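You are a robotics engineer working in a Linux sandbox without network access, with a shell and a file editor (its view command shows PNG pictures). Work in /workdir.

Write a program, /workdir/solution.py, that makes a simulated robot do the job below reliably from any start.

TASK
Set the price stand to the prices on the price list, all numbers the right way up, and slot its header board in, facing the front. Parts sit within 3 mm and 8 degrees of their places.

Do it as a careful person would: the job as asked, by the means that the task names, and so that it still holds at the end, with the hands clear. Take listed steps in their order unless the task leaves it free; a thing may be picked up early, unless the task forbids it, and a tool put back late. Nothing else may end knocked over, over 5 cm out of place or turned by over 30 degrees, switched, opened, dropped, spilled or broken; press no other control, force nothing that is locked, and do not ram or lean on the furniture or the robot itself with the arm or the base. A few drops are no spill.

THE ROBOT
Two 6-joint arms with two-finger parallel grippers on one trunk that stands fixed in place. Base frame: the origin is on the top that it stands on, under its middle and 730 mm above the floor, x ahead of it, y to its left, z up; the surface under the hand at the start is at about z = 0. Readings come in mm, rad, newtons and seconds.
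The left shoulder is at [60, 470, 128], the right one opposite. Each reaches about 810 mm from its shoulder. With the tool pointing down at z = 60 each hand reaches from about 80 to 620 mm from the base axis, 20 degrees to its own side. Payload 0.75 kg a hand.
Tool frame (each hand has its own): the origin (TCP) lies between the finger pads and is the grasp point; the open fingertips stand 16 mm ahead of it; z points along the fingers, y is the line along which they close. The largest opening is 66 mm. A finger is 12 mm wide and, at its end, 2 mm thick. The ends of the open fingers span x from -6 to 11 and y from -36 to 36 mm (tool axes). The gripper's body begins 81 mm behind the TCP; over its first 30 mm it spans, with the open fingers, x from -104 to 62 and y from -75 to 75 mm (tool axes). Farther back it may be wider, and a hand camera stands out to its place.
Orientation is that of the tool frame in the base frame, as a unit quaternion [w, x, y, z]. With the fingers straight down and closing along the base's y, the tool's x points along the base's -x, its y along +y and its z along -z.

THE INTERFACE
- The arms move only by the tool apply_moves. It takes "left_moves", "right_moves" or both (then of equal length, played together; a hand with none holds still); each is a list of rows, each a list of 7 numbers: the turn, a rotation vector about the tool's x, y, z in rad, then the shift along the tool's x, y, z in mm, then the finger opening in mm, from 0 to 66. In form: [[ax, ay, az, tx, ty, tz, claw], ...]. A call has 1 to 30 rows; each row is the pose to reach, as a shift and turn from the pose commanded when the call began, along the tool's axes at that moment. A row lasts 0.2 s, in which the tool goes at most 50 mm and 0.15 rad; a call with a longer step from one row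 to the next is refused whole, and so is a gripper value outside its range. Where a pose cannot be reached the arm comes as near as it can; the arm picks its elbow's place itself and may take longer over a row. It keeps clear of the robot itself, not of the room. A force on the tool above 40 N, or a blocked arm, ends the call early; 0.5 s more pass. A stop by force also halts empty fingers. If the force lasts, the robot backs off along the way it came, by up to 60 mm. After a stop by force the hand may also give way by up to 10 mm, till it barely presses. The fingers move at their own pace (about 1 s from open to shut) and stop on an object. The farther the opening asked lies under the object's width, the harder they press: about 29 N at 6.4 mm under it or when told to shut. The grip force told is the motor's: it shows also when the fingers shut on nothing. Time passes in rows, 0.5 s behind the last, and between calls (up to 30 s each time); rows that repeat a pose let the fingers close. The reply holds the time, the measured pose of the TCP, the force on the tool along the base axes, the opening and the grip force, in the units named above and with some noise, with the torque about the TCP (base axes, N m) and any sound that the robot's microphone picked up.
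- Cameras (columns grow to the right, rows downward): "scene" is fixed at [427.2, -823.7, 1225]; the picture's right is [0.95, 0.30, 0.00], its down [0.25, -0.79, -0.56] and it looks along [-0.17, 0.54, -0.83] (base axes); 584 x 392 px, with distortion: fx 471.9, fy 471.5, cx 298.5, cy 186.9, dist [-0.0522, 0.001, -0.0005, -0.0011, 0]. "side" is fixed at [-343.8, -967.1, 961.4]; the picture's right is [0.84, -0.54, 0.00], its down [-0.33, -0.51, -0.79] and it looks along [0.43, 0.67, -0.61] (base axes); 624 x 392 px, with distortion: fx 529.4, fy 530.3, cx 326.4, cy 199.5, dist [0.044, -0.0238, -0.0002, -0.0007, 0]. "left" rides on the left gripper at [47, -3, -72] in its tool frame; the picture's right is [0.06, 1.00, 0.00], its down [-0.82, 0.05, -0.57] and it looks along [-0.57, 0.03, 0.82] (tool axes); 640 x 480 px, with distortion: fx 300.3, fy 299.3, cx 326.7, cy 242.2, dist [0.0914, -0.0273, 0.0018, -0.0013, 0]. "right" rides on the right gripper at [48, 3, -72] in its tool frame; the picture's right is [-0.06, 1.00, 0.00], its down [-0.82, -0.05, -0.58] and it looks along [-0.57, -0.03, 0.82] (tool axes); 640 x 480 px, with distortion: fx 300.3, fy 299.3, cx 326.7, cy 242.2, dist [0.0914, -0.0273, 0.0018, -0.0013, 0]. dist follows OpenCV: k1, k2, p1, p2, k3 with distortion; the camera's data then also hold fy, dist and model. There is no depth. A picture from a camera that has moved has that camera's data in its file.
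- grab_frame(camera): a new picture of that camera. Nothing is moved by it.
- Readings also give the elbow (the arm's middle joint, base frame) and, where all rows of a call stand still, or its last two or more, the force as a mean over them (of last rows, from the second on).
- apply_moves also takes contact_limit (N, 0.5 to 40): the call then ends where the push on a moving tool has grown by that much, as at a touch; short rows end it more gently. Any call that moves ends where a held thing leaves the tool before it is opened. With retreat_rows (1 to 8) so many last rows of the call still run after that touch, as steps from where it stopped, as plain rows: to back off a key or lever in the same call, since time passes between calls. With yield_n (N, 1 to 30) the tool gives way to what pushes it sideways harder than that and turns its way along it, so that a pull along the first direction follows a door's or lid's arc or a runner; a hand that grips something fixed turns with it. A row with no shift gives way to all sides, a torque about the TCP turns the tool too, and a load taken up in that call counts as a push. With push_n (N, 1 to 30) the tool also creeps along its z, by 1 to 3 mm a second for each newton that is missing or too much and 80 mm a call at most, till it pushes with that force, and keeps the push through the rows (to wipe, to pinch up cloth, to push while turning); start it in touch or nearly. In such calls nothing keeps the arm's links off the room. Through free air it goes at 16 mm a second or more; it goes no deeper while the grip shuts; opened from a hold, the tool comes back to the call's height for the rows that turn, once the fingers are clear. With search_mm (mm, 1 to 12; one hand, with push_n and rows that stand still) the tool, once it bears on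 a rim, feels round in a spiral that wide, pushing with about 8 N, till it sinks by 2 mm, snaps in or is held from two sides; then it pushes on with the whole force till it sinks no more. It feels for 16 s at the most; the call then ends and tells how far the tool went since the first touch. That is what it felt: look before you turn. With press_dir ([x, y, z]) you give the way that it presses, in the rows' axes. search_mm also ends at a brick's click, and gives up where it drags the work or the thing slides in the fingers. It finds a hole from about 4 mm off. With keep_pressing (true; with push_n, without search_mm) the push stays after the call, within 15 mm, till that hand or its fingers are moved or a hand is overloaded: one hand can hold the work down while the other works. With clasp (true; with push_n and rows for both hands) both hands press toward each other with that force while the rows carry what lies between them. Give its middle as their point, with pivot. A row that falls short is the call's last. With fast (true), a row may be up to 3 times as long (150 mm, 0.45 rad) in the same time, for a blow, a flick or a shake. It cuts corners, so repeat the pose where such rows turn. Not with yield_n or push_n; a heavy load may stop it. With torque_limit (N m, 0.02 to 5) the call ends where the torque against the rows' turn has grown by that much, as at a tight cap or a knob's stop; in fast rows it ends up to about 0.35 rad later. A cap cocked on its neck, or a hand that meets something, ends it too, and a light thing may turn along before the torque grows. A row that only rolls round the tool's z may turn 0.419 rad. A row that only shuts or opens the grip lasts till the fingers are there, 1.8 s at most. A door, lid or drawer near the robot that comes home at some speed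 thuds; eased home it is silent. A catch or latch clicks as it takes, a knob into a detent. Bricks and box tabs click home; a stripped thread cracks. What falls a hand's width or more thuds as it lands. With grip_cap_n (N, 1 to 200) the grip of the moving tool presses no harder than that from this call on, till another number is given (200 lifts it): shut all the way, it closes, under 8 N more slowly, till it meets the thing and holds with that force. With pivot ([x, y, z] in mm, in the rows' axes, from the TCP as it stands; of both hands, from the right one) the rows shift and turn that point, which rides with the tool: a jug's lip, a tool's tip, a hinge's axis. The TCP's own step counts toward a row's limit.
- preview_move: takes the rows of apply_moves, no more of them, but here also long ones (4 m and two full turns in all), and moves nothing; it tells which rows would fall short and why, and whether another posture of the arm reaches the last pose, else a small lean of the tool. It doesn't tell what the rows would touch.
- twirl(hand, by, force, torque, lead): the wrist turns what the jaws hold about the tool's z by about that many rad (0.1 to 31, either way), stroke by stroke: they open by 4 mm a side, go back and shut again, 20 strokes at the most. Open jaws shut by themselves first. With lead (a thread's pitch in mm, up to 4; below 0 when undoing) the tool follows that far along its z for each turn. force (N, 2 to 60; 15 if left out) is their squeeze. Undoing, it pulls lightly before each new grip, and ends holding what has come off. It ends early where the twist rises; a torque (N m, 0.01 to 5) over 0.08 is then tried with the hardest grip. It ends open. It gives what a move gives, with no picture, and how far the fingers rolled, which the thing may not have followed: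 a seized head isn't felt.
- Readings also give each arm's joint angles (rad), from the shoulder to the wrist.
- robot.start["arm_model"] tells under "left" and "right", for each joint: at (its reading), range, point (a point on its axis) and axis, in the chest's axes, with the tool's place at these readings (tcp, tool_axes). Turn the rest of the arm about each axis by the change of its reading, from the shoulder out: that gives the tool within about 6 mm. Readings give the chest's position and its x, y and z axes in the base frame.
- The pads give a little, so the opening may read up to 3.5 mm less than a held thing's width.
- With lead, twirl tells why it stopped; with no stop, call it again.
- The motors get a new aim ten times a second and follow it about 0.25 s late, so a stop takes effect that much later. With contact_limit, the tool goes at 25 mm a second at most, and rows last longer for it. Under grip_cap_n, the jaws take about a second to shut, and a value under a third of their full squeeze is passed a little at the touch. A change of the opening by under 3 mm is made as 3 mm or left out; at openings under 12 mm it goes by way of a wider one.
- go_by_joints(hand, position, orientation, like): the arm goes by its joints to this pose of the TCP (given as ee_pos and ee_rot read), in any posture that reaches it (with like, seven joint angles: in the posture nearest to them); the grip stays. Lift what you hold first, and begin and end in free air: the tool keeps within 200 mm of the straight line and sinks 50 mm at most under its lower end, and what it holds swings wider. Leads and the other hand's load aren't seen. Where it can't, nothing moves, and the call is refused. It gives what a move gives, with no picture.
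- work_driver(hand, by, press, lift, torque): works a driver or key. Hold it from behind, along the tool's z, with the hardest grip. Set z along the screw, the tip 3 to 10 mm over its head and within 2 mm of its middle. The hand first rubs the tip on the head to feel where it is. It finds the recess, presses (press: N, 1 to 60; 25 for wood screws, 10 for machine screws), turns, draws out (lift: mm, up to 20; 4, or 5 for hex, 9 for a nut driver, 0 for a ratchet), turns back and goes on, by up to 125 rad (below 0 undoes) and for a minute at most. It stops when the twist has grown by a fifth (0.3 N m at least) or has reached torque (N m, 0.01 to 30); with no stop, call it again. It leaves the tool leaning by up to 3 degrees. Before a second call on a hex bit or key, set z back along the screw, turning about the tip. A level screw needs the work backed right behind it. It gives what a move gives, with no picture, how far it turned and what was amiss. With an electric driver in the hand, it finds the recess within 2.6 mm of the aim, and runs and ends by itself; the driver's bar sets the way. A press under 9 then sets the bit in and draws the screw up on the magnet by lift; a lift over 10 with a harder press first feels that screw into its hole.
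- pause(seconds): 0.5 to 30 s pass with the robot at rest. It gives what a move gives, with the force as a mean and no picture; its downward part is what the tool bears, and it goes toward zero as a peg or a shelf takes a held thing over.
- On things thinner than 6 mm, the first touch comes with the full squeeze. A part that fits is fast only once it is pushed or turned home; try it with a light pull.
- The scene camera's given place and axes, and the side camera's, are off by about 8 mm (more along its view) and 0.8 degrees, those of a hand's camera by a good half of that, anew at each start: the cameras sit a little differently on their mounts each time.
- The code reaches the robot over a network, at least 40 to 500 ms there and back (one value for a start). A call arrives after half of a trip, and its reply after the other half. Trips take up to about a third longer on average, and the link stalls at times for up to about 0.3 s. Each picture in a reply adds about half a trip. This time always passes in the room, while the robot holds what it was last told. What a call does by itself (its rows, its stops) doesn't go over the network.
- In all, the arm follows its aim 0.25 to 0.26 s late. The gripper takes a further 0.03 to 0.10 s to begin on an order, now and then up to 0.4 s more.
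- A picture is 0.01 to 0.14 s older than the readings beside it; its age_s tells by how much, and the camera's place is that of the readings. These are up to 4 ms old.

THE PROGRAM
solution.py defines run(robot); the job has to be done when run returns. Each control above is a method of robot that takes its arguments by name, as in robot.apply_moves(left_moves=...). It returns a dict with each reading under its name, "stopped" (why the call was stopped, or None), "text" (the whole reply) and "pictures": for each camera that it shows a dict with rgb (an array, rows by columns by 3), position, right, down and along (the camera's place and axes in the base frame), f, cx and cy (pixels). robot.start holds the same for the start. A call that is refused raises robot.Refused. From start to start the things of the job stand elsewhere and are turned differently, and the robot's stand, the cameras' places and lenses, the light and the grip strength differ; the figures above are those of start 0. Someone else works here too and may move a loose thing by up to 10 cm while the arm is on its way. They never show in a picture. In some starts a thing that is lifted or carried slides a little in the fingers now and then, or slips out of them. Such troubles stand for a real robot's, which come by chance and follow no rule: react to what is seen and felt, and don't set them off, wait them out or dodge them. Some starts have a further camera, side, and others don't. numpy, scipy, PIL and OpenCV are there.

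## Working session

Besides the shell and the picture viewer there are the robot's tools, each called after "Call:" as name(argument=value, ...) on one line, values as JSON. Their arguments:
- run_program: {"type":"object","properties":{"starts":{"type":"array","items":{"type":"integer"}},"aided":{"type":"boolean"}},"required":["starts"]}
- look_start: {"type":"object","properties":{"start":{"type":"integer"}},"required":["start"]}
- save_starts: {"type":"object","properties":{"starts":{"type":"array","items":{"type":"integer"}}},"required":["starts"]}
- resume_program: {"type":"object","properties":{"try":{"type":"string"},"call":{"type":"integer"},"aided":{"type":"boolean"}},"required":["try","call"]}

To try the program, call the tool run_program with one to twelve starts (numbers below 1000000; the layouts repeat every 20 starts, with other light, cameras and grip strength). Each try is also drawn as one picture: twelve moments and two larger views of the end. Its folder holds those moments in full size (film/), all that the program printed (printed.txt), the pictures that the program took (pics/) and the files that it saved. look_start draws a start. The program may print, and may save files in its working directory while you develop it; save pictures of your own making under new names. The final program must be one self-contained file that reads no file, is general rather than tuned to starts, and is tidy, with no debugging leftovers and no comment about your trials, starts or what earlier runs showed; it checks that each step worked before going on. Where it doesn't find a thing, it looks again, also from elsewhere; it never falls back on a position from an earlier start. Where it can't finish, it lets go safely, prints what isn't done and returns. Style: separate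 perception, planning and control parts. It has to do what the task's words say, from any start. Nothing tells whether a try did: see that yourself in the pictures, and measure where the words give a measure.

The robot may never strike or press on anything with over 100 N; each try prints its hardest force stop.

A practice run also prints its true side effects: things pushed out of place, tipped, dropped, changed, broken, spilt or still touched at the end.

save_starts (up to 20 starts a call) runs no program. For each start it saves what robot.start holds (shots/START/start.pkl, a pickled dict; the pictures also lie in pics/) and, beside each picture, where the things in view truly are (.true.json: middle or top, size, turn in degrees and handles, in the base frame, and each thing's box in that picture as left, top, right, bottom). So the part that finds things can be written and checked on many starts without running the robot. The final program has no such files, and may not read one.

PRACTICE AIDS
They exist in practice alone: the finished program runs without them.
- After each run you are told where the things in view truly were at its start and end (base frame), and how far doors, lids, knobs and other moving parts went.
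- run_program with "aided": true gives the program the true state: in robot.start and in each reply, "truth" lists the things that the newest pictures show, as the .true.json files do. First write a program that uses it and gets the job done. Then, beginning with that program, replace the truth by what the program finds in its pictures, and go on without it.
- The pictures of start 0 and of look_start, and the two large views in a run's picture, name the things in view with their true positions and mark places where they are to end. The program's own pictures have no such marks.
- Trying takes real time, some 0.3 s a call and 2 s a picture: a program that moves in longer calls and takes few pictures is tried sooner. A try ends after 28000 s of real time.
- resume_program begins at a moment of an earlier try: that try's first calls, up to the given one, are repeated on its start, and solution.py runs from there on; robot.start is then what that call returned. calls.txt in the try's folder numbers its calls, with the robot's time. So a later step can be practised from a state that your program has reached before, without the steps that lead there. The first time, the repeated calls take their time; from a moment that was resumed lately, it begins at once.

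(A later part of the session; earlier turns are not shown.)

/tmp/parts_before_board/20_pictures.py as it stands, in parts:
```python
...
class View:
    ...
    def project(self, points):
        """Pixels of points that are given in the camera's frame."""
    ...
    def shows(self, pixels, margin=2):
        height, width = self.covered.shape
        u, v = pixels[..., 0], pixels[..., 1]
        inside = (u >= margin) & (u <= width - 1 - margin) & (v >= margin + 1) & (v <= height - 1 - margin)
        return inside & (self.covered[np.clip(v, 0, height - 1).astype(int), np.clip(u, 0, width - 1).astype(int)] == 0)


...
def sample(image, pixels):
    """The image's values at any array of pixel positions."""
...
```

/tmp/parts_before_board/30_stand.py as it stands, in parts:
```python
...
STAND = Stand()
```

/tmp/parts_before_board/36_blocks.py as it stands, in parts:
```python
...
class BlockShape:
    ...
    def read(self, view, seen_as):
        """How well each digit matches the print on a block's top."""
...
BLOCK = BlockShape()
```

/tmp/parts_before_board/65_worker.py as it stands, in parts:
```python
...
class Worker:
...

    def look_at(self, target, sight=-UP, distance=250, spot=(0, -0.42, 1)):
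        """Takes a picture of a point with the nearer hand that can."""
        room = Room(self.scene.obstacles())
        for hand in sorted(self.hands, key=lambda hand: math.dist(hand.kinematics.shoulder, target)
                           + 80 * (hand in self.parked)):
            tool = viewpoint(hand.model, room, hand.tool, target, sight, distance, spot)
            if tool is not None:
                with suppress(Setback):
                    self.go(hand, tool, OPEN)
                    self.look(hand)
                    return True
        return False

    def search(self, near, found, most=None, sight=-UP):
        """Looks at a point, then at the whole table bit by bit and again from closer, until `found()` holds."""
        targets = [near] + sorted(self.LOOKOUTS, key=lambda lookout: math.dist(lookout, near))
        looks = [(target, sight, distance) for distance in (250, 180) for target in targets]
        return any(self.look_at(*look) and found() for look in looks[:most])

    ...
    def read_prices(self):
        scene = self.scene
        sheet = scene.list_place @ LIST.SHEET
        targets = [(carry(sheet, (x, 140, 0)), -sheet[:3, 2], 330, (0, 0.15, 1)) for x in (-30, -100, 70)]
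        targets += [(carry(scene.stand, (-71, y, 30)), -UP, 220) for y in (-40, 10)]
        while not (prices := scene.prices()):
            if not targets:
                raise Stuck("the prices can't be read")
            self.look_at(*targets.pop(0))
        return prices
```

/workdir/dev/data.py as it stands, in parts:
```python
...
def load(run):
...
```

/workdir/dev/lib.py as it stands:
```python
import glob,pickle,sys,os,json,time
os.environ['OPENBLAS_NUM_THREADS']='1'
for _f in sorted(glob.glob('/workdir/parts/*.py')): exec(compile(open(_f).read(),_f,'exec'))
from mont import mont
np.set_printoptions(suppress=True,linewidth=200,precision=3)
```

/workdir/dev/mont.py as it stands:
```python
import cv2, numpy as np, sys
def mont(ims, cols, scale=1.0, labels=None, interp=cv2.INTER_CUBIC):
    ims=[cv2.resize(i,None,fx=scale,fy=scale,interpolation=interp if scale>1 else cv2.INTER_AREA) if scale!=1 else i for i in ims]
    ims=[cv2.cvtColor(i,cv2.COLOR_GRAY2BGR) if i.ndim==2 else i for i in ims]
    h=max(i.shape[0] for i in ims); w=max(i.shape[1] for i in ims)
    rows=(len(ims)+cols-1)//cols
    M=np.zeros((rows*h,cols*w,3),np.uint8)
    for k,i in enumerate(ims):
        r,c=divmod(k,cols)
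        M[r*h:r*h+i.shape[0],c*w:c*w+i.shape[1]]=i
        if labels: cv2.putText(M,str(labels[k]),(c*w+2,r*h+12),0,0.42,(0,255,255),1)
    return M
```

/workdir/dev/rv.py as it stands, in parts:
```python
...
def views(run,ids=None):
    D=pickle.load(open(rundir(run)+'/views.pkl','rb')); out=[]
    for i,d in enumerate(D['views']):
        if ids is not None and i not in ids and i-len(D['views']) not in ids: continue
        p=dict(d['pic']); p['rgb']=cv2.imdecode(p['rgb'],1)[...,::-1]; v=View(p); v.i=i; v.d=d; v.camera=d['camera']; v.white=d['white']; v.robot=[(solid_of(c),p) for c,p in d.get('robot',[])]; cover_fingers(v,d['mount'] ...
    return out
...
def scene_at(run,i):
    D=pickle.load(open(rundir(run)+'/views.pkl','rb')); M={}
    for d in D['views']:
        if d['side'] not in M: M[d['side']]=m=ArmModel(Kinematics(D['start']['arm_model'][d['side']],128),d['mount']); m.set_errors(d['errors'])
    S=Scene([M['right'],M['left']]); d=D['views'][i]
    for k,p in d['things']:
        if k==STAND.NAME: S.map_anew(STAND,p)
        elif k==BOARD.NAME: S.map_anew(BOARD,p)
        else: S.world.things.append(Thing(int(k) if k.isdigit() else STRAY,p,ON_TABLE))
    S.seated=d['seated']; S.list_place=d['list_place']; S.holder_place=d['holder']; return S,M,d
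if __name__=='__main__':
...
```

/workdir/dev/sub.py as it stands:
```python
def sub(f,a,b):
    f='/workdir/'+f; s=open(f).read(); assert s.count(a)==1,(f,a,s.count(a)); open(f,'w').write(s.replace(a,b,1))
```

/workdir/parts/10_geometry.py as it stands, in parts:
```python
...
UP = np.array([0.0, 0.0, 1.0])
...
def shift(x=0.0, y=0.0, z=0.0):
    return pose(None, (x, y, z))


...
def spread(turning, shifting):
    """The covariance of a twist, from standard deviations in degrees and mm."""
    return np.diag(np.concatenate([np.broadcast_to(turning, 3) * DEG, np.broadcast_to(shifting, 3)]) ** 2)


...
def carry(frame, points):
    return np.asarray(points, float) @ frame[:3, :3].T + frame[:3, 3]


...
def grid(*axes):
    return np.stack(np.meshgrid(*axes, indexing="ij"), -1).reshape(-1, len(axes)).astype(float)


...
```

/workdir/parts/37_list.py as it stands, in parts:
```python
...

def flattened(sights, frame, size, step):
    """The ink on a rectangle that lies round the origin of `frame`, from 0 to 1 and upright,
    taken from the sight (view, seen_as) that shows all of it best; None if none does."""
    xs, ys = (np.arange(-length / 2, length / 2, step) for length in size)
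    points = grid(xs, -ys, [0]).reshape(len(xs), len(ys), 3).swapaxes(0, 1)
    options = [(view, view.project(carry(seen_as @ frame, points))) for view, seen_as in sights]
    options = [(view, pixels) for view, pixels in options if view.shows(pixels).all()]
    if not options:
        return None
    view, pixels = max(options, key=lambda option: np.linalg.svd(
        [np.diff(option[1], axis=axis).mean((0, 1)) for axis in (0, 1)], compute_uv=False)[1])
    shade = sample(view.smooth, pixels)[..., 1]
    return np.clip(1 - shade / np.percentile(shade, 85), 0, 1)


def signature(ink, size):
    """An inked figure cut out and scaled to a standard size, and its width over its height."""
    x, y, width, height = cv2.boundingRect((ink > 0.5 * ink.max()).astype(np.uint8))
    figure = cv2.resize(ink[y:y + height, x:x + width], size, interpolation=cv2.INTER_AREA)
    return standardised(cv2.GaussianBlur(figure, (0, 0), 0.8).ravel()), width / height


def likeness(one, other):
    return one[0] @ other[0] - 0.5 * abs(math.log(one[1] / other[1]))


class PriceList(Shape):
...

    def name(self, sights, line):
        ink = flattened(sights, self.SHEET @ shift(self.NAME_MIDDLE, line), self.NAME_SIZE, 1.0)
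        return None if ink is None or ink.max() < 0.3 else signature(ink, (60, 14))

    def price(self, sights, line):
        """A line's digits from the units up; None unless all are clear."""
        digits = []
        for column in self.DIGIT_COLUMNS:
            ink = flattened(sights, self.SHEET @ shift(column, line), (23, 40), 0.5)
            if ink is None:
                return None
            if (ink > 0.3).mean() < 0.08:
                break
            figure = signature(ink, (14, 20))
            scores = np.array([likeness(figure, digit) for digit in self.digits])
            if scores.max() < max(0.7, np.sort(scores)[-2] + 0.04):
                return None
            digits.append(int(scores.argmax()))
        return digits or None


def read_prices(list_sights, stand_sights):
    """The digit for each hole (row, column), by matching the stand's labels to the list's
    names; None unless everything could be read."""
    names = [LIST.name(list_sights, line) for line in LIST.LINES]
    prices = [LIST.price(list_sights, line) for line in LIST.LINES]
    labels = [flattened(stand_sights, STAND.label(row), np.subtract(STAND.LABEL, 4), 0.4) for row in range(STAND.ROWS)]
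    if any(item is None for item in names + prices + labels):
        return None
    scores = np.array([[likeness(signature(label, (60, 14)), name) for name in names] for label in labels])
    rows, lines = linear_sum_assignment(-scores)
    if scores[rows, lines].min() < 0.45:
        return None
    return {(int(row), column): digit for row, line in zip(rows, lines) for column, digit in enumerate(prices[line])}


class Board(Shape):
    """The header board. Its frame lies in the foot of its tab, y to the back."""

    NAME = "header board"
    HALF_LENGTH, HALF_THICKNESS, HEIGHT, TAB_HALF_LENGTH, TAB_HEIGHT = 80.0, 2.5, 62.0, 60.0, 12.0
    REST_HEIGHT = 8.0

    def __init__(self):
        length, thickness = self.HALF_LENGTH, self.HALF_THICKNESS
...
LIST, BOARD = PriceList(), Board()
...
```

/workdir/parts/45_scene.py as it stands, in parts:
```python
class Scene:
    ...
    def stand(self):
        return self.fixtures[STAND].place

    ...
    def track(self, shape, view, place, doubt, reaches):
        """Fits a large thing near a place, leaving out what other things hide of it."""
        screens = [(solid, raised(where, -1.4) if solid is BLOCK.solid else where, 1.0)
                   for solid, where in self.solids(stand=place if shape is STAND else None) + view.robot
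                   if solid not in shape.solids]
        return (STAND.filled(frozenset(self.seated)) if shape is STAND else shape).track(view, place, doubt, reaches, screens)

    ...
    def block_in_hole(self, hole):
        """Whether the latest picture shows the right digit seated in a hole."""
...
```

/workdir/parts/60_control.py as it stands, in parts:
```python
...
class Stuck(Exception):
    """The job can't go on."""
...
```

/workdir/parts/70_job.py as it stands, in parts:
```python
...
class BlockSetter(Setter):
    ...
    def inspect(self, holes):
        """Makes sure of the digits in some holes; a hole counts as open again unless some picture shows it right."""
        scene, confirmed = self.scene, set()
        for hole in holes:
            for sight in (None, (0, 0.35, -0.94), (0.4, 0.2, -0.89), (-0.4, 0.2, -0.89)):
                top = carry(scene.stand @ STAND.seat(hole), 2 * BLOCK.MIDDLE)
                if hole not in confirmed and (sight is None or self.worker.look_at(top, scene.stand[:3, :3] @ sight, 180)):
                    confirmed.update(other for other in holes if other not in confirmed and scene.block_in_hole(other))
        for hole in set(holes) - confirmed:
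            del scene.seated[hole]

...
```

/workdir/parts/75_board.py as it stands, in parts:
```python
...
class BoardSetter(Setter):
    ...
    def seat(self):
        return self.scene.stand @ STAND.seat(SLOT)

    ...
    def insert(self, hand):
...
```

```bash
cd /workdir && python3 - <<'E'
import sys; sys.path.insert(0,'dev')
from sub import sub
f='parts/37_list.py'
s=open(f).read()
a=s.index('def flattened('); b=s.index('def signature(')
s=s[:a]+'''def flattened(sights, frame, size, step):
    """The ink on a rectangle that lies round the origin of `frame`, from 0 to 1 and upright,
    once for each sight (view, seen_as) that shows all of it."""
    xs, ys = (np.arange(-length / 2, length / 2, step) for length in size)
    points = grid(xs, -ys, [0]).reshape(len(xs), len(ys), 3).swapaxes(0, 1)
    for view, seen_as in sights:
        pixels = view.project(carry(seen_as @ frame, points))
        if view.shows(pixels).all():
            shade = sample(view.smooth, pixels)[..., 1]
            yield np.clip(1 - shade / max(np.percentile(shade, 85), 1), 0, 1)


'''+s[b:]
a=s.index('    def name(self, sights, line):'); b=s.index('class Board(Shape)')
s=s[:a]+'''    def price(self, sights, line):
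        """A line's digits from the units up, each from the sight in which it is clearest; None unless all are clear."""
        digits = []
        for column in self.DIGIT_COLUMNS:
            inks = list(flattened(sights, self.SHEET @ shift(column, line), (23, 40), 0.5))
            if not inks:
                return None
            figures = [signature(ink, (14, 20)) for ink in inks if (ink > 0.3).mean() > 0.08]
            if not figures:
                break
            scores = max(([likeness(figure, digit) for digit in self.digits] for figure in figures), key=max)
            if max(scores) < max(0.7, sorted(scores)[-2] + 0.04):
                return None
            digits.append(int(np.argmax(scores)))
        return digits or None


def word(sights, frame, size, step):
    """A word's signatures in all sights that show it."""
    return [signature(ink, (60, 14)) for ink in flattened(sights, frame, size, step) if ink.max() > 0.3]


def read_prices(list_sights, stand_sights):
    """The digit for each hole (row, column), by matching the stand's labels to the list's
    names; None unless everything could be read."""
    prices = [LIST.price(list_sights, line) for line in LIST.LINES]
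    names = [word(list_sights, LIST.SHEET @ shift(LIST.NAME_MIDDLE, line), LIST.NAME_SIZE, 1.0) for line in LIST.LINES]
    labels = [word(stand_sights, STAND.label(row), np.subtract(STAND.LABEL, 4), 0.4) for row in range(STAND.ROWS)]
    if not all(prices + names + labels):
        return None
    scores = np.array([[max(likeness(*pair) for pair in itertools.product(label, name)) for name in names]
                       for label in labels])
    rows, lines = linear_sum_assignment(-scores)
    if scores[rows, lines].min() < 0.45:
        return None
    return {(int(row), column): digit for row, line in zip(rows, lines) for column, digit in enumerate(prices[line])}


'''+s[b:]
open(f,'w').write(s)
E
cd dev; cat > t52.py <<'E'
from rv import *
from multiprocessing import Pool
def one(r):
    run=os.path.basename(r)
    try:
        D=pickle.load(open(r+'/views.pkl','rb'))
        k=next(i for i,d in enumerate(D['views']) if d.get('list_place') is not None)
        S,M,d=scene_at(run,k); V=views(run,range(12))
    except Exception as e: return None
    ls=[];ss=[]
    for v in V:
        f=LIST.track(v,S.list_place,spread(1.5,6),(12,6,3,2))
        g=S.track(STAND,v,S.stand,spread(1.5,6),(12,8,4,2))
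        if f and f.share>.75: ls.append((v,f.seen_as))
        if g and g.share>.75: ss.append((v,g.seen_as))
    cov=lambda c,l:[(i>0.3).mean() for i in flattened(ls,LIST.SHEET@shift(LIST.DIGIT_COLUMNS[c],LIST.LINES[l]),(23,40),.5)]
    blank=max(cov(3,0)+cov(3,1)+cov(3,3),default=-1); onec=cov(3,2) or [-1]
    names = [word(ls, LIST.SHEET @ shift(LIST.NAME_MIDDLE, line), LIST.NAME_SIZE, 1.0) for line in LIST.LINES]
    labels = [word(ss, STAND.label(row), np.subtract(STAND.LABEL, 4), 0.4) for row in range(STAND.ROWS)]
    sc=np.array([[max((likeness(*p) for p in itertools.product(l,n)),default=-1) for n in names] for l in labels])
    good=sc[range(4),[1,0,3,2]].copy(); sc[range(4),[1,0,3,2]]=-1
    p=read_prices(ls,ss)
    sat=[np.mean([(v.rgb.min(2)>250).mean() for v in V[a:a+6]]) for a in (0,6)]; med=[np.median([np.percentile(v.rgb[...,1],70) for v in V[a:a+6]]) for a in (0,6)]
    return f"{run} n{len(ls)} blank {blank:.2f} one {min(onec):.2f} good {good.min():.2f} bad {sc.max():.2f} sat {sat[0]:.2f} {sat[1]:.2f} lum {med[0]:.0f} {med[1]:.0f} {p and ''.join(map(str,p.values()))=='0720230680801'}"
rs={}
for r in sorted(glob.glob('/workdir/runs/*')):
    if os.path.exists(r+'/views.pkl'): rs[r.split('_start')[-1]]=r
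with Pool(2) as P:
    for o in P.imap(one,list(rs.values())):
        if o: print(o)
E
python3 t52.py
```

```text
012_start100 n3 blank 0.00 one 0.30 good 0.92 bad 0.16 sat 0.00 0.00 lum 133 143 True
012_start101 n4 blank 0.00 one 0.30 good -1.00 bad 0.12 sat 0.00 0.00 lum 143 148 None
012_start108 n3 blank 0.00 one 0.30 good 0.90 bad 0.21 sat 0.00 0.02 lum 168 161 True
012_start114 n4 blank 0.00 one 0.28 good 0.96 bad 0.18 sat 0.00 0.00 lum 128 148 True
013_start116 n4 blank 0.00 one 0.30 good -1.00 bad 0.15 sat 0.00 0.00 lum 122 125 None
015_start123 n4 blank 0.00 one 0.29 good -1.00 bad 0.14 sat 0.00 0.00 lum 164 142 None
015_start130 n3 blank 0.00 one 0.30 good 0.89 bad 0.22 sat 0.00 0.00 lum 132 140 True
017_start203 n3 blank 0.00 one 0.28 good -1.00 bad 0.12 sat 0.00 0.00 lum 128 158 None
016_start204 n4 blank 0.00 one 0.28 good 0.87 bad 0.22 sat 0.00 0.00 lum 128 136 True
016_start205 n3 blank 0.00 one 0.29 good 0.87 bad 0.14 sat 0.00 0.00 lum 131 122 True
017_start206 n3 blank 0.00 one 0.27 good 0.93 bad 0.18 sat 0.02 0.00 lum 169 176 True
016_start207 n3 blank 0.00 one 0.28 good 0.73 bad 0.17 sat 0.00 0.00 lum 139 152 True
016_start209 n3 blank 0.00 one 0.30 good 0.97 bad 0.16 sat 0.00 0.00 lum 136 150 True
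016_start212 n4 blank 0.00 one 0.28 good 0.91 bad 0.17 sat 0.00 0.00 lum 142 147 True
016_start215 n4 blank 0.00 one 0.30 good -1.00 bad 0.13 sat 0.03 0.00 lum 175 142 None
017_start211 n3 blank 0.00 one 0.27 good 0.79 bad 0.17 sat 0.02 0.01 lum 192 189 True
017_start222 n3 blank 0.00 one 0.29 good 0.86 bad 0.13 sat 0.00 0.00 lum 142 108 True
018_start303 n4 blank 0.00 one 0.28 good -1.00 bad 0.17 sat 0.00 0.00 lum 140 136 None
018_start305 n3 blank 0.00 one 0.28 good 0.87 bad 0.17 sat 0.00 0.00 lum 136 133 True
018_start307 n3 blank 0.00 one 0.28 good 0.70 bad 0.17 sat 0.00 0.00 lum 143 140 True
019_start401 n3 blank 0.00 one 0.29 good 0.69 bad 0.14 sat 0.00 0.00 lum 156 159 True
019_start402 n3 blank 0.00 one 0.28 good 0.92 bad 0.19 sat 0.01 0.00 lum 173 144 True
019_start408 n3 blank 0.00 one 0.27 good 0.86 bad 0.17 sat 0.00 0.00 lum 170 152 True
023_start500 n3 blank 0.00 one 0.29 good 0.89 bad 0.16 sat 0.00 0.00 lum 140 134 True
023_start501 n3 blank 0.00 one 0.29 good 0.75 bad 0.12 sat 0.00 0.00 lum 150 151 True
023_start502 n3 blank 0.00 one 0.29 good 0.92 bad 0.16 sat 0.00 0.00 lum 164 139 True
023_start503 n4 blank 0.00 one 0.30 good -1.00 bad 0.17 sat 0.00 0.00 lum 158 148 None
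023_start504 n4 blank 0.00 one 0.29 good 0.95 bad 0.13 sat 0.00 0.00 lum 154 162 True
022_start505 n3 blank 0.00 one 0.31 good 0.92 bad 0.15 sat 0.00 0.00 lum 150 154 True
022_start506 n3 blank 0.00 one 0.28 good 0.95 bad 0.16 sat 0.00 0.00 lum 152 156 True
024_start507 n3 blank 0.00 one 0.29 good 0.78 bad 0.16 sat 0.00 0.00 lum 164 148 True
022_start508 n3 blank 0.00 one 0.30 good 0.93 bad 0.15 sat 0.00 0.00 lum 132 130 True
022_start509 n3 blank 0.00 one 0.29 good 0.89 bad 0.16 sat 0.00 0.00 lum 146 149 True
023_start512 n4 blank 0.00 one 0.28 good -1.00 bad 0.13 sat 0.00 0.01 lum 166 182 None
023_start514 n3 blank 0.00 one 0.27 good -1.00 bad 0.19 sat 0.00 0.00 lum 145 136 None
024_start510 n3 blank 0.00 one 0.30 good 0.92 bad 0.15 sat 0.00 0.01 lum 156 166 True
024_start511 n3 blank 0.00 one 0.29 good 0.79 bad 0.16 sat 0.00 0.00 lum 158 138 True
024_start513 n3 blank 0.00 one 0.30 good 0.93 bad 0.18 sat 0.00 0.00 lum 129 152 True
024_start515 n4 blank 0.00 one 0.28 good -1.00 bad 0.15 sat 0.05 0.05 lum 181 182 None
024_start517 n4 blank 0.00 one 0.28 good -1.00 bad 0.16 sat 0.01 0.00 lum 171 161 None
025_start600 n3 blank 0.00 one 0.29 good 0.92 bad 0.15 sat 0.00 0.00 lum 154 172 True
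025_start601 n4 blank 0.00 one 0.28 good -1.00 bad 0.16 sat 0.00 0.00 lum 136 97 None
025_start602 n3 blank 0.00 one 0.29 good 0.92 bad 0.15 sat 0.01 0.00 lum 191 174 True
025_start604 n4 blank 0.00 one 0.29 good 0.91 bad 0.18 sat 0.00 0.00 lum 141 146 True
025_start608 n3 blank 0.00 one 0.29 good 0.93 bad 0.16 sat 0.00 0.00 lum 123 134 True
025_start609 n3 blank 0.00 one 0.27 good 0.94 bad 0.17 sat 0.03 0.00 lum 178 156 True
025_start610 n3 blank 0.00 one 0.29 good 0.90 bad 0.16 sat 0.01 0.01 lum 180 180 True
025_start611 n3 blank 0.00 one 0.29 good 0.78 bad 0.14 sat 0.00 0.00 lum 154 154 True
026_start603 n4 blank 0.00 one 0.30 good 0.94 bad 0.16 sat 0.00 0.00 lum 134 154 True
026_start606 n3 blank 0.00 one 0.31 good 0.96 bad 0.17 sat 0.00 0.00 lum 132 126 True
026_start607 n4 blank 0.00 one 0.27 good 0.81 bad 0.18 sat 0.00 0.00 lum 138 142 True
026_start612 n4 blank 0.00 one 0.27 good -1.00 bad 0.09 sat 0.00 0.00 lum 139 140 None
026_start613 n3 blank 0.00 one 0.27 good 0.96 bad 0.14 sat 0.01 0.00 lum 157 130 True
026_start615 n4 blank 0.00 one 0.13 good 0.75 bad 0.19 sat 0.00 0.26 lum 160 252 True
026_start616 n4 blank 0.00 one 0.28 good -1.00 bad 0.13 sat 0.00 0.03 lum 123 164 None
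026_start617 n4 blank 0.00 one 0.31 good -1.00 bad 0.15 sat 0.00 0.00 lum 134 150 None
026_start619 n2 blank 0.00 one 0.23 good -1.00 bad 0.18 sat 0.10 0.00 lum 190 156 None
```

Call:
save_starts(starts=[615,700,701,702,703,704,705,706,707,708,709,710,711,712,713,714,715,716,717,718])

```text
shots/615: start.pkl, pics/000_scene.true.json, pics/000_right.true.json, pics/000_left.true.json, pics/000_side.true.json
shots/700: start.pkl, pics/000_scene.true.json, pics/000_right.true.json, pics/000_left.true.json, pics/000_side.true.json
shots/701: start.pkl, pics/000_scene.true.json, pics/000_right.true.json, pics/000_left.true.json, pics/000_side.true.json
shots/702: start.pkl, pics/000_scene.true.json, pics/000_right.true.json, pics/000_left.true.json, pics/000_side.true.json
shots/703: start.pkl, pics/000_scene.true.json, pics/000_right.true.json, pics/000_left.true.json, pics/000_side.true.json
shots/704: start.pkl, pics/000_scene.true.json, pics/000_right.true.json, pics/000_left.true.json, pics/000_side.true.json
shots/705: start.pkl, pics/000_scene.true.json, pics/000_right.true.json, pics/000_left.true.json, pics/000_side.true.json
shots/706: start.pkl, pics/000_scene.true.json, pics/000_right.true.json, pics/000_left.true.json, pics/000_side.true.json
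shots/707: start.pkl, pics/000_scene.true.json, pics/000_right.true.json, pics/000_left.true.json, pics/000_side.true.json
shots/708: start.pkl, pics/000_scene.true.json, pics/000_right.true.json, pics/000_left.true.json, pics/000_side.true.json
shots/709: start.pkl, pics/000_scene.true.json, pics/000_right.true.json, pics/000_left.true.json, pics/000_side.true.json
shots/710: start.pkl, pics/000_scene.true.json, pics/000_right.true.json, pics/000_left.true.json, pics/000_side.true.json
shots/711: start.pkl, pics/000_scene.true.json, pics/000_right.true.json, pics/000_left.true.json, pics/000_side.true.json
shots/712: start.pkl, pics/000_scene.true.json, pics/000_right.true.json, pics/000_left.true.json, pics/000_side.true.json
shots/713: start.pkl, pics/000_scene.true.json, pics/000_right.true.json, pics/000_left.true.json, pics/000_side.true.json
shots/714: start.pkl, pics/000_scene.true.json, pics/000_right.true.json, pics/000_left.true.json, pics/000_side.true.json
shots/715: start.pkl, pics/000_scene.true.json, pics/000_right.true.json, pics/000_left.true.json, pics/000_side.true.json
shots/716: start.pkl, pics/000_scene.true.json, pics/000_right.true.json, pics/000_left.true.json, pics/000_side.true.json
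shots/717: start.pkl, pics/000_scene.true.json, pics/000_right.true.json, pics/000_left.true.json, pics/000_side.true.json
shots/718: start.pkl, pics/000_scene.true.json, pics/000_right.true.json, pics/000_left.true.json, pics/000_side.true.json
```

```bash
cd /workdir/dev; sed -i 's/if (ink > 0.3).mean() > 0.08\]/if (ink > 0.3).mean() > 0.04]/' ../parts/37_list.py; cat > t53.py <<'E'
import glob,pickle,sys,os,numpy as np,cv2
from mont import mont
ims=[];lab=[]
for p in sorted(glob.glob('/workdir/shots/*/start.pkl'),key=lambda p:int(p.split('/')[-2])):
    n=int(p.split('/')[-2])
    if n<int(sys.argv[1]) or n>int(sys.argv[2]): continue
    s=pickle.load(open(p,'rb')); o=[]
    for c in ('right','left'):
        im=np.asarray(s['pictures'][c]['rgb']); g=im[...,1].astype(np.float32)
        noise=np.median(np.abs(g-cv2.GaussianBlur(g,(0,0),2))[g>60])
        sharp=np.percentile(np.abs(cv2.Sobel(cv2.GaussianBlur(g,(0,0),.5),-1,1,0)),99.7)/np.percentile(np.abs(cv2.Sobel(cv2.GaussianBlur(g,(0,0),2.5),-1,1,0)),99.7)
        m=im[(g>60)&(g<240)].astype(float); cast=np.median(m/m[:,1:2],0)
        o.append(f"p50 {np.percentile(g,50):3.0f} p70 {np.percentile(g,70):3.0f} p95 {np.percentile(g,95):3.0f} sat {(im.min(2)>250).mean():.2f} nz {noise:.1f} sh {sharp:.1f} c {cast[0]:.2f} {cast[2]:.2f}")
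        ims.append(np.ascontiguousarray(im[...,::-1]).astype(np.uint8)); lab.append(f'{n}{c[0]}')
    print(n,' | '.join(o))
cv2.imwrite('/workdir/v/a.png',mont(ims[:40],8,0.3,lab[:40]))
E
python3 t53.py 615 720
```

```text
615 p50 119 p70 164 p95 224 sat 0.00 nz 1.2 sh 2.9 c 0.94 1.04 | p50 163 p70 212 p95 255 sat 0.23 nz 1.3 sh 2.5 c 0.95 1.01
700 p50 131 p70 154 p95 225 sat 0.00 nz 0.9 sh 2.2 c 1.00 0.97 | p50  66 p70 101 p95 155 sat 0.00 nz 1.1 sh 2.6 c 0.98 0.99
701 p50 119 p70 144 p95 200 sat 0.00 nz 2.0 sh 2.3 c 0.96 1.05 | p50  69 p70 117 p95 190 sat 0.00 nz 1.9 sh 2.4 c 0.93 1.04
702 p50 109 p70 140 p95 187 sat 0.00 nz 1.2 sh 2.2 c 0.99 1.01 | p50  67 p70  95 p95 159 sat 0.00 nz 0.8 sh 2.5 c 1.01 0.96
703 p50 102 p70 137 p95 199 sat 0.00 nz 0.9 sh 2.4 c 1.03 0.95 | p50  83 p70 122 p95 199 sat 0.00 nz 0.7 sh 2.7 c 1.09 0.91
704 p50  97 p70 146 p95 211 sat 0.00 nz 0.9 sh 2.4 c 0.94 1.03 | p50  84 p70 122 p95 188 sat 0.00 nz 0.7 sh 2.7 c 0.93 1.03
705 p50 106 p70 130 p95 175 sat 0.00 nz 0.8 sh 2.5 c 0.94 1.04 | p50  87 p70 113 p95 176 sat 0.00 nz 1.1 sh 2.8 c 0.94 1.04
706 p50  95 p70 127 p95 185 sat 0.00 nz 2.0 sh 2.6 c 0.99 1.03 | p50  74 p70 107 p95 189 sat 0.00 nz 1.2 sh 3.2 c 0.94 1.06
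707 p50 105 p70 146 p95 209 sat 0.00 nz 1.7 sh 3.0 c 0.97 0.96 | p50  79 p70 133 p95 213 sat 0.00 nz 0.9 sh 2.8 c 0.98 1.02
708 p50 136 p70 161 p95 231 sat 0.00 nz 1.1 sh 2.2 c 1.01 0.96 | p50 137 p70 177 p95 248 sat 0.00 nz 1.5 sh 2.6 c 1.01 0.97
709 p50 118 p70 158 p95 224 sat 0.00 nz 0.8 sh 2.9 c 0.94 0.99 | p50  78 p70 114 p95 200 sat 0.00 nz 1.4 sh 3.3 c 1.01 0.94
710 p50  82 p70 116 p95 165 sat 0.00 nz 1.9 sh 2.2 c 0.95 1.01 | p50  83 p70 130 p95 222 sat 0.00 nz 1.0 sh 2.8 c 0.95 1.03
711 p50  94 p70 125 p95 186 sat 0.00 nz 0.9 sh 2.3 c 1.00 0.94 | p50  72 p70 115 p95 186 sat 0.00 nz 1.2 sh 2.9 c 0.98 0.94
712 p50  99 p70 121 p95 170 sat 0.00 nz 1.7 sh 3.3 c 0.96 1.02 | p50  51 p70  84 p95 146 sat 0.00 nz 1.1 sh 3.0 c 0.97 1.00
713 p50  95 p70 127 p95 187 sat 0.00 nz 1.9 sh 2.8 c 0.98 0.99 | p50 109 p70 148 p95 251 sat 0.00 nz 2.1 sh 3.0 c 0.98 0.98
714 p50  99 p70 141 p95 197 sat 0.00 nz 2.2 sh 3.3 c 0.99 1.01 | p50  65 p70 103 p95 169 sat 0.00 nz 2.0 sh 2.7 c 1.01 0.99
715 p50 126 p70 153 p95 212 sat 0.00 nz 1.2 sh 2.2 c 1.03 0.94 | p50  77 p70 105 p95 165 sat 0.00 nz 2.1 sh 2.6 c 1.02 0.93
716 p50 108 p70 131 p95 184 sat 0.00 nz 1.4 sh 2.8 c 1.02 1.00 | p50  75 p70 108 p95 175 sat 0.00 nz 1.1 sh 3.0 c 0.96 1.00
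717 p50  99 p70 120 p95 174 sat 0.00 nz 1.1 sh 2.6 c 1.07 0.90 | p50  61 p70 103 p95 167 sat 0.00 nz 1.8 sh 2.5 c 1.04 0.91
718 p50  86 p70 126 p95 178 sat 0.00 nz 1.4 sh 3.3 c 0.98 0.96 | p50 125 p70 150 p95 230 sat 0.00 nz 1.0 sh 2.3 c 0.96 0.98
```

View /workdir/v/a.png

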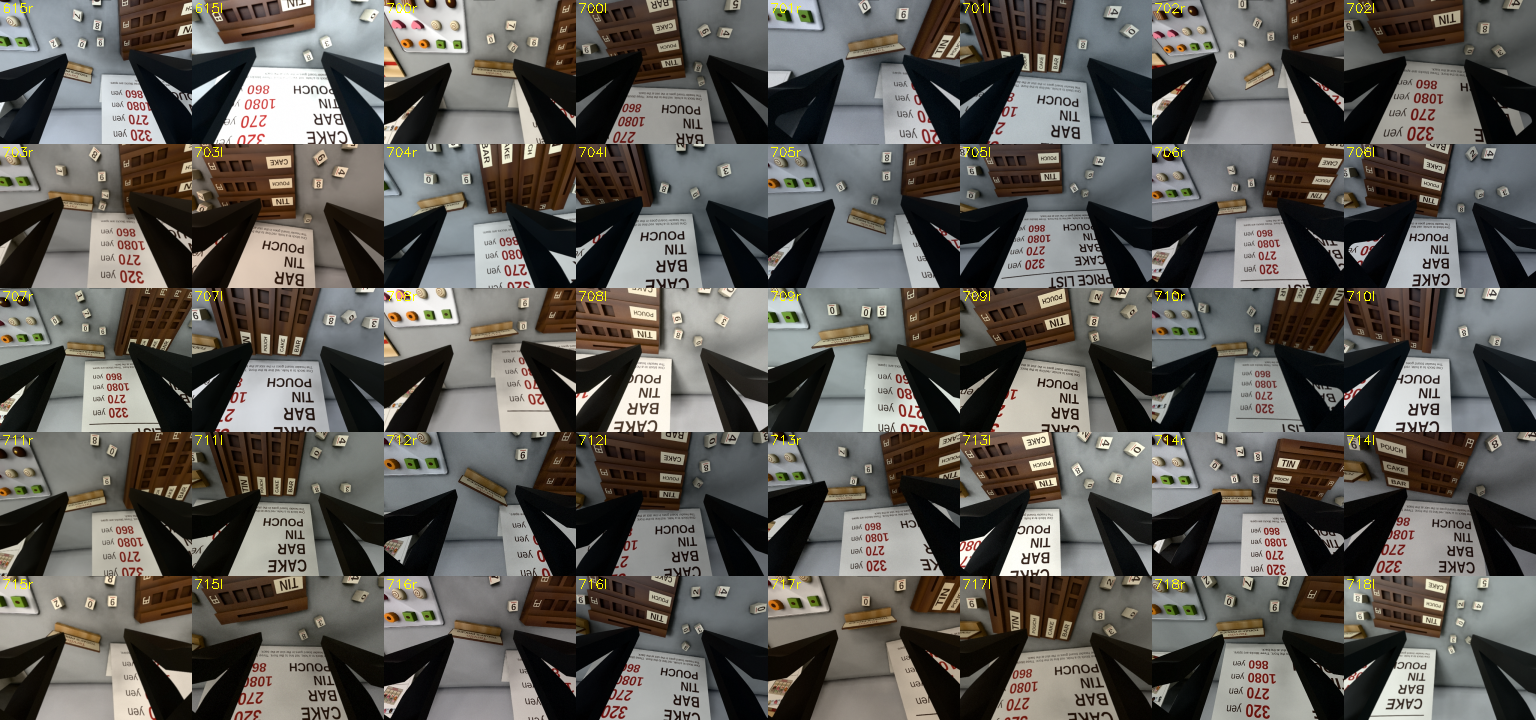

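Call:
save_starts(starts=[719,720,721,722,723,724,725,726,727,728,729,730,731,732,733,734,735,736,737,738])

```text
shots/719: start.pkl, pics/000_scene.true.json, pics/000_right.true.json, pics/000_left.true.json, pics/000_side.true.json
shots/720: start.pkl, pics/000_scene.true.json, pics/000_right.true.json, pics/000_left.true.json, pics/000_side.true.json
shots/721: start.pkl, pics/000_scene.true.json, pics/000_right.true.json, pics/000_left.true.json, pics/000_side.true.json
shots/722: start.pkl, pics/000_scene.true.json, pics/000_right.true.json, pics/000_left.true.json, pics/000_side.true.json
shots/723: start.pkl, pics/000_scene.true.json, pics/000_right.true.json, pics/000_left.true.json, pics/000_side.true.json
shots/724: start.pkl, pics/000_scene.true.json, pics/000_right.true.json, pics/000_left.true.json, pics/000_side.true.json
shots/725: start.pkl, pics/000_scene.true.json, pics/000_right.true.json, pics/000_left.true.json, pics/000_side.true.json
shots/726: start.pkl, pics/000_scene.true.json, pics/000_right.true.json, pics/000_left.true.json, pics/000_side.true.json
shots/727: start.pkl, pics/000_scene.true.json, pics/000_right.true.json, pics/000_left.true.json, pics/000_side.true.json
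shots/728: start.pkl, pics/000_scene.true.json, pics/000_right.true.json, pics/000_left.true.json, pics/000_side.true.json
shots/729: start.pkl, pics/000_scene.true.json, pics/000_right.true.json, pics/000_left.true.json, pics/000_side.true.json
shots/730: start.pkl, pics/000_scene.true.json, pics/000_right.true.json, pics/000_left.true.json, pics/000_side.true.json
shots/731: start.pkl, pics/000_scene.true.json, pics/000_right.true.json, pics/000_left.true.json, pics/000_side.true.json
shots/732: start.pkl, pics/000_scene.true.json, pics/000_right.true.json, pics/000_left.true.json, pics/000_side.true.json
shots/733: start.pkl, pics/000_scene.true.json, pics/000_right.true.json, pics/000_left.true.json, pics/000_side.true.json
shots/734: start.pkl, pics/000_scene.true.json, pics/000_right.true.json, pics/000_left.true.json, pics/000_side.true.json
shots/735: start.pkl, pics/000_scene.true.json, pics/000_right.true.json, pics/000_left.true.json, pics/000_side.true.json
shots/736: start.pkl, pics/000_scene.true.json, pics/000_right.true.json, pics/000_left.true.json, pics/000_side.true.json
shots/737: start.pkl, pics/000_scene.true.json, pics/000_right.true.json, pics/000_left.true.json, pics/000_side.true.json
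shots/738: start.pkl, pics/000_scene.true.json, pics/000_right.true.json, pics/000_left.true.json, pics/000_side.true.json
```

Call:
save_starts(starts=[739,740,741,742,743,744,745,746,747,748,749,750,751,752,753,754,755,756,757,758])

```text
shots/739: start.pkl, pics/000_scene.true.json, pics/000_right.true.json, pics/000_left.true.json, pics/000_side.true.json
shots/740: start.pkl, pics/000_scene.true.json, pics/000_right.true.json, pics/000_left.true.json, pics/000_side.true.json
shots/741: start.pkl, pics/000_scene.true.json, pics/000_right.true.json, pics/000_left.true.json, pics/000_side.true.json
shots/742: start.pkl, pics/000_scene.true.json, pics/000_right.true.json, pics/000_left.true.json, pics/000_side.true.json
shots/743: start.pkl, pics/000_scene.true.json, pics/000_right.true.json, pics/000_left.true.json, pics/000_side.true.json
shots/744: start.pkl, pics/000_scene.true.json, pics/000_right.true.json, pics/000_left.true.json, pics/000_side.true.json
shots/745: start.pkl, pics/000_scene.true.json, pics/000_right.true.json, pics/000_left.true.json, pics/000_side.true.json
shots/746: start.pkl, pics/000_scene.true.json, pics/000_right.true.json, pics/000_left.true.json, pics/000_side.true.json
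shots/747: start.pkl, pics/000_scene.true.json, pics/000_right.true.json, pics/000_left.true.json, pics/000_side.true.json
shots/748: start.pkl, pics/000_scene.true.json, pics/000_right.true.json, pics/000_left.true.json, pics/000_side.true.json
shots/749: start.pkl, pics/000_scene.true.json, pics/000_right.true.json, pics/000_left.true.json, pics/000_side.true.json
shots/750: start.pkl, pics/000_scene.true.json, pics/000_right.true.json, pics/000_left.true.json, pics/000_side.true.json
shots/751: start.pkl, pics/000_scene.true.json, pics/000_right.true.json, pics/000_left.true.json, pics/000_side.true.json
shots/752: start.pkl, pics/000_scene.true.json, pics/000_right.true.json, pics/000_left.true.json, pics/000_side.true.json
shots/753: start.pkl, pics/000_scene.true.json, pics/000_right.true.json, pics/000_left.true.json, pics/000_side.true.json
shots/754: start.pkl, pics/000_scene.true.json, pics/000_right.true.json, pics/000_left.true.json, pics/000_side.true.json
shots/755: start.pkl, pics/000_scene.true.json, pics/000_right.true.json, pics/000_left.true.json, pics/000_side.true.json
shots/756: start.pkl, pics/000_scene.true.json, pics/000_right.true.json, pics/000_left.true.json, pics/000_side.true.json
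shots/757: start.pkl, pics/000_scene.true.json, pics/000_right.true.json, pics/000_left.true.json, pics/000_side.true.json
shots/758: start.pkl, pics/000_scene.true.json, pics/000_right.true.json, pics/000_left.true.json, pics/000_side.true.json
```

Call:
save_starts(starts=[759,760,761,762,763,764,765,766,767,768,769,770,771,772,773,774,775,776,777,778])

```text
shots/759: start.pkl, pics/000_scene.true.json, pics/000_right.true.json, pics/000_left.true.json, pics/000_side.true.json
shots/760: start.pkl, pics/000_scene.true.json, pics/000_right.true.json, pics/000_left.true.json, pics/000_side.true.json
shots/761: start.pkl, pics/000_scene.true.json, pics/000_right.true.json, pics/000_left.true.json, pics/000_side.true.json
shots/762: start.pkl, pics/000_scene.true.json, pics/000_right.true.json, pics/000_left.true.json, pics/000_side.true.json
shots/763: start.pkl, pics/000_scene.true.json, pics/000_right.true.json, pics/000_left.true.json, pics/000_side.true.json
shots/764: start.pkl, pics/000_scene.true.json, pics/000_right.true.json, pics/000_left.true.json, pics/000_side.true.json
shots/765: start.pkl, pics/000_scene.true.json, pics/000_right.true.json, pics/000_left.true.json, pics/000_side.true.json
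shots/766: start.pkl, pics/000_scene.true.json, pics/000_right.true.json, pics/000_left.true.json, pics/000_side.true.json
shots/767: start.pkl, pics/000_scene.true.json, pics/000_right.true.json, pics/000_left.true.json, pics/000_side.true.json
shots/768: start.pkl, pics/000_scene.true.json, pics/000_right.true.json, pics/000_left.true.json, pics/000_side.true.json
shots/769: start.pkl, pics/000_scene.true.json, pics/000_right.true.json, pics/000_left.true.json, pics/000_side.true.json
shots/770: start.pkl, pics/000_scene.true.json, pics/000_right.true.json, pics/000_left.true.json, pics/000_side.true.json
shots/771: start.pkl, pics/000_scene.true.json, pics/000_right.true.json, pics/000_left.true.json, pics/000_side.true.json
shots/772: start.pkl, pics/000_scene.true.json, pics/000_right.true.json, pics/000_left.true.json, pics/000_side.true.json
shots/773: start.pkl, pics/000_scene.true.json, pics/000_right.true.json, pics/000_left.true.json, pics/000_side.true.json
shots/774: start.pkl, pics/000_scene.true.json, pics/000_right.true.json, pics/000_left.true.json, pics/000_side.true.json
shots/775: start.pkl, pics/000_scene.true.json, pics/000_right.true.json, pics/000_left.true.json, pics/000_side.true.json
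shots/776: start.pkl, pics/000_scene.true.json, pics/000_right.true.json, pics/000_left.true.json, pics/000_side.true.json
shots/777: start.pkl, pics/000_scene.true.json, pics/000_right.true.json, pics/000_left.true.json, pics/000_side.true.json
shots/778: start.pkl, pics/000_scene.true.json, pics/000_right.true.json, pics/000_left.true.json, pics/000_side.true.json
```

Call:
save_starts(starts=[779,780,781,782,783,784,785,786,787,788,789,790,791,792,793,794,795,796,797,798])

```text
shots/779: start.pkl, pics/000_scene.true.json, pics/000_right.true.json, pics/000_left.true.json, pics/000_side.true.json
shots/780: start.pkl, pics/000_scene.true.json, pics/000_right.true.json, pics/000_left.true.json, pics/000_side.true.json
shots/781: start.pkl, pics/000_scene.true.json, pics/000_right.true.json, pics/000_left.true.json, pics/000_side.true.json
shots/782: start.pkl, pics/000_scene.true.json, pics/000_right.true.json, pics/000_left.true.json, pics/000_side.true.json
shots/783: start.pkl, pics/000_scene.true.json, pics/000_right.true.json, pics/000_left.true.json, pics/000_side.true.json
shots/784: start.pkl, pics/000_scene.true.json, pics/000_right.true.json, pics/000_left.true.json, pics/000_side.true.json
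shots/785: start.pkl, pics/000_scene.true.json, pics/000_right.true.json, pics/000_left.true.json, pics/000_side.true.json
shots/786: start.pkl, pics/000_scene.true.json, pics/000_right.true.json, pics/000_left.true.json, pics/000_side.true.json
shots/787: start.pkl, pics/000_scene.true.json, pics/000_right.true.json, pics/000_left.true.json, pics/000_side.true.json
shots/788: start.pkl, pics/000_scene.true.json, pics/000_right.true.json, pics/000_left.true.json, pics/000_side.true.json
shots/789: start.pkl, pics/000_scene.true.json, pics/000_right.true.json, pics/000_left.true.json, pics/000_side.true.json
shots/790: start.pkl, pics/000_scene.true.json, pics/000_right.true.json, pics/000_left.true.json, pics/000_side.true.json
shots/791: start.pkl, pics/000_scene.true.json, pics/000_right.true.json, pics/000_left.true.json, pics/000_side.true.json
shots/792: start.pkl, pics/000_scene.true.json, pics/000_right.true.json, pics/000_left.true.json, pics/000_side.true.json
shots/793: start.pkl, pics/000_scene.true.json, pics/000_right.true.json, pics/000_left.true.json, pics/000_side.true.json
shots/794: start.pkl, pics/000_scene.true.json, pics/000_right.true.json, pics/000_left.true.json, pics/000_side.true.json
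shots/795: start.pkl, pics/000_scene.true.json, pics/000_right.true.json, pics/000_left.true.json, pics/000_side.true.json
shots/796: start.pkl, pics/000_scene.true.json, pics/000_right.true.json, pics/000_left.true.json, pics/000_side.true.json
shots/797: start.pkl, pics/000_scene.true.json, pics/000_right.true.json, pics/000_left.true.json, pics/000_side.true.json
shots/798: start.pkl, pics/000_scene.true.json, pics/000_right.true.json, pics/000_left.true.json, pics/000_side.true.json
```

```bash
cd /workdir/dev; python3 t53.py 615 800 | awk '{print $1,"r",$5,$7,$9; print $1,"l",$21,$23,$25}' | sort -k3 -n | awk '{a[NR]=$0} END{for(i=1;i<=6;i++)print a[i]; for(i=NR-11;i<=NR;i++)print a[i]}'
```

```text
770 l 78 129 0.00
712 l 84 146 0.00
721 l 90 154 0.00
772 l 91 163 0.00
702 l 95 159 0.00
753 l 95 160 0.00
760 r 170 250 0.05
758 l 171 242 0.00
765 r 172 240 0.00
786 l 175 255 0.07
708 l 177 248 0.00
763 r 178 255 0.00
788 l 179 254 0.02
720 l 183 220 0.00
758 r 186 253 0.03
738 l 192 255 0.08
756 r 193 255 0.01
615 l 212 255 0.23
```

```bash
cd /workdir && python3 - <<'E'
import sys; sys.path.insert(0,'dev')
from sub import sub
f='parts/65_worker.py'
sub(f,'''    def look_at(self, target, sight=-UP, distance=250, spot=(0, -0.42, 1)):
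        """Takes a picture of a point with the nearer hand that can."""''','''    def look_at(self, target, sight=-UP, distance=250, spot=(0, -0.42, 1), farther=False):
        """Takes a picture of a point with the nearer, or the farther, of the hands that can."""''')
sub(f,'''                           + 80 * (hand in self.parked)):''','''                           + 80 * (hand in self.parked), reverse=farther):''')
sub(f,'''        """Looks at a point, then at the whole table bit by bit and again from closer, until `found()` holds."""
        targets = [near] + sorted(self.LOOKOUTS, key=lambda lookout: math.dist(lookout, near))
        looks = [(target, sight, distance) for distance in (250, 180) for target in targets]
        return any(self.look_at(*look) and found() for look in looks[:most])''','''        """Looks at a point and then at the whole table bit by bit, again from closer, and again
        with the other camera, until `found()` holds."""
        targets = [near] + sorted(self.LOOKOUTS, key=lambda lookout: math.dist(lookout, near))
        looks = list(itertools.product(((250, False), (180, False), (220, True)), targets))
        return any(self.look_at(target, sight, distance, farther=farther) and found()
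                   for (distance, farther), target in looks[:most])''')
sub(f,'''        while not (prices := scene.prices()):
            if not targets:
                raise Stuck("the prices can't be read")
            self.look_at(*targets.pop(0))
''','''        looks = list(itertools.product((False, True), targets))
        while not (prices := scene.prices()):
            if not looks:
                raise Stuck("the prices can't be read")
            farther, target = looks.pop(0)
            self.look_at(*target, farther=farther)
''')
sub('parts/70_job.py','''        for hole in holes:
            for sight in (None, (0, 0.35, -0.94), (0.4, 0.2, -0.89), (-0.4, 0.2, -0.89)):
                top = carry(scene.stand @ STAND.seat(hole), 2 * BLOCK.MIDDLE)
                if hole not in confirmed and (sight is None or self.worker.look_at(top, scene.stand[:3, :3] @ sight, 180)):
                    confirmed.update(other for other in holes if other not in confirmed and scene.block_in_hole(other))
''','''        looks = ((None, False), ((0, 0.35, -0.94), False), ((0.4, 0.2, -0.89), False), ((-0.4, 0.2, -0.89), False),
                 ((0, 0.35, -0.94), True))
        for hole, (sight, farther) in itertools.product(holes, looks):
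            top = carry(scene.stand @ STAND.seat(hole), 2 * BLOCK.MIDDLE)
            if hole not in confirmed and (not sight or self.worker.look_at(top, scene.stand[:3, :3] @ sight, 180, farther=farther)):
                confirmed.update(other for other in holes if other not in confirmed and scene.block_in_hole(other))
''')
E
./build.sh; cat dev/sm.sh; dev/sm.sh 026 150 8
```

```text
2893 lines
#!/bin/bash
for d in /workdir/runs/$1*; do echo "== $(basename $d) takes $(grep -c '> take' $d/log.txt) relays $(grep -c '> set_down' $d/log.txt) steers $(grep -c " steer" $d/log.txt) looks $(grep -c '> look_at' $d/log.txt) $(grep END $d/log.txt)"; grep -E '!!!|STOPPED|REMARK|Traceback|Error' $d/log.txt | cut -c1-${2:-170} | uniq -c -f2 | head -${3:-14}; grep map_anew $d/log.txt | tail -n +3 | cut -c1-90; done
== 026_start603 takes 15 relays 1 steers 75 looks 3 301  729.1 END cpu 122.11
     27   1    1.4   REMARK head pan, tilt: [0.23, 0.939]
      2  42  104.1     REMARK head pan, tilt: [0.23, 0.939]
     11  44  107.4   REMARK head pan, tilt: [0.23, 0.939]
      2  58  140.2     REMARK head pan, tilt: [0.23, 0.939]
     11  60  143.6   REMARK head pan, tilt: [0.23, 0.939]
      2  74  175.2     REMARK head pan, tilt: [0.23, 0.939]
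     12  76  178.5   REMARK head pan, tilt: [0.23, 0.939]
      2  91  213.3     REMARK head pan, tilt: [0.23, 0.939]
== 026_start605 takes 10 relays 0 steers 51 looks 0 
== 026_start606 takes 14 relays 0 steers 79 looks 2 287  670.1 END cpu 113.98
== 026_start607 takes 15 relays 1 steers 89 looks 3 313  851.4 END cpu 117.77
== 026_start612 takes 15 relays 1 steers 113 looks 17 371  985.6 END cpu 144.40
== 026_start613 takes 14 relays 0 steers 70 looks 4 276  640.5 END cpu 114.89
== 026_start614 takes 9 relays 0 steers 43 looks 0 
== 026_start615 takes 0 relays 0 steers 0 looks 5  41  107.3 END cpu 20.87
      1  40  100.2   !!! Stuck the prices can't be read
== 026_start616 takes 15 relays 0 steers 82 looks 8 300  701.4 END cpu 120.61
      1  36   90.1   !!! Setback the block has gone
== 026_start617 takes 16 relays 1 steers 74 looks 5 311  788.3 END cpu 123.18
      1  88  220.0   !!! Setback the block has gone
== 026_start618 takes 9 relays 1 steers 44 looks 1 
      1  43  103.2   !!! Setback the block didn't go in
 41   98.2         < map_anew price stand P(337.4,87.6,0.9 yaw-96.7 tilt0.5) = <price stan
== 026_start619 takes 16 relays 2 steers 79 looks 6 320  859.4 END cpu 121.51
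```

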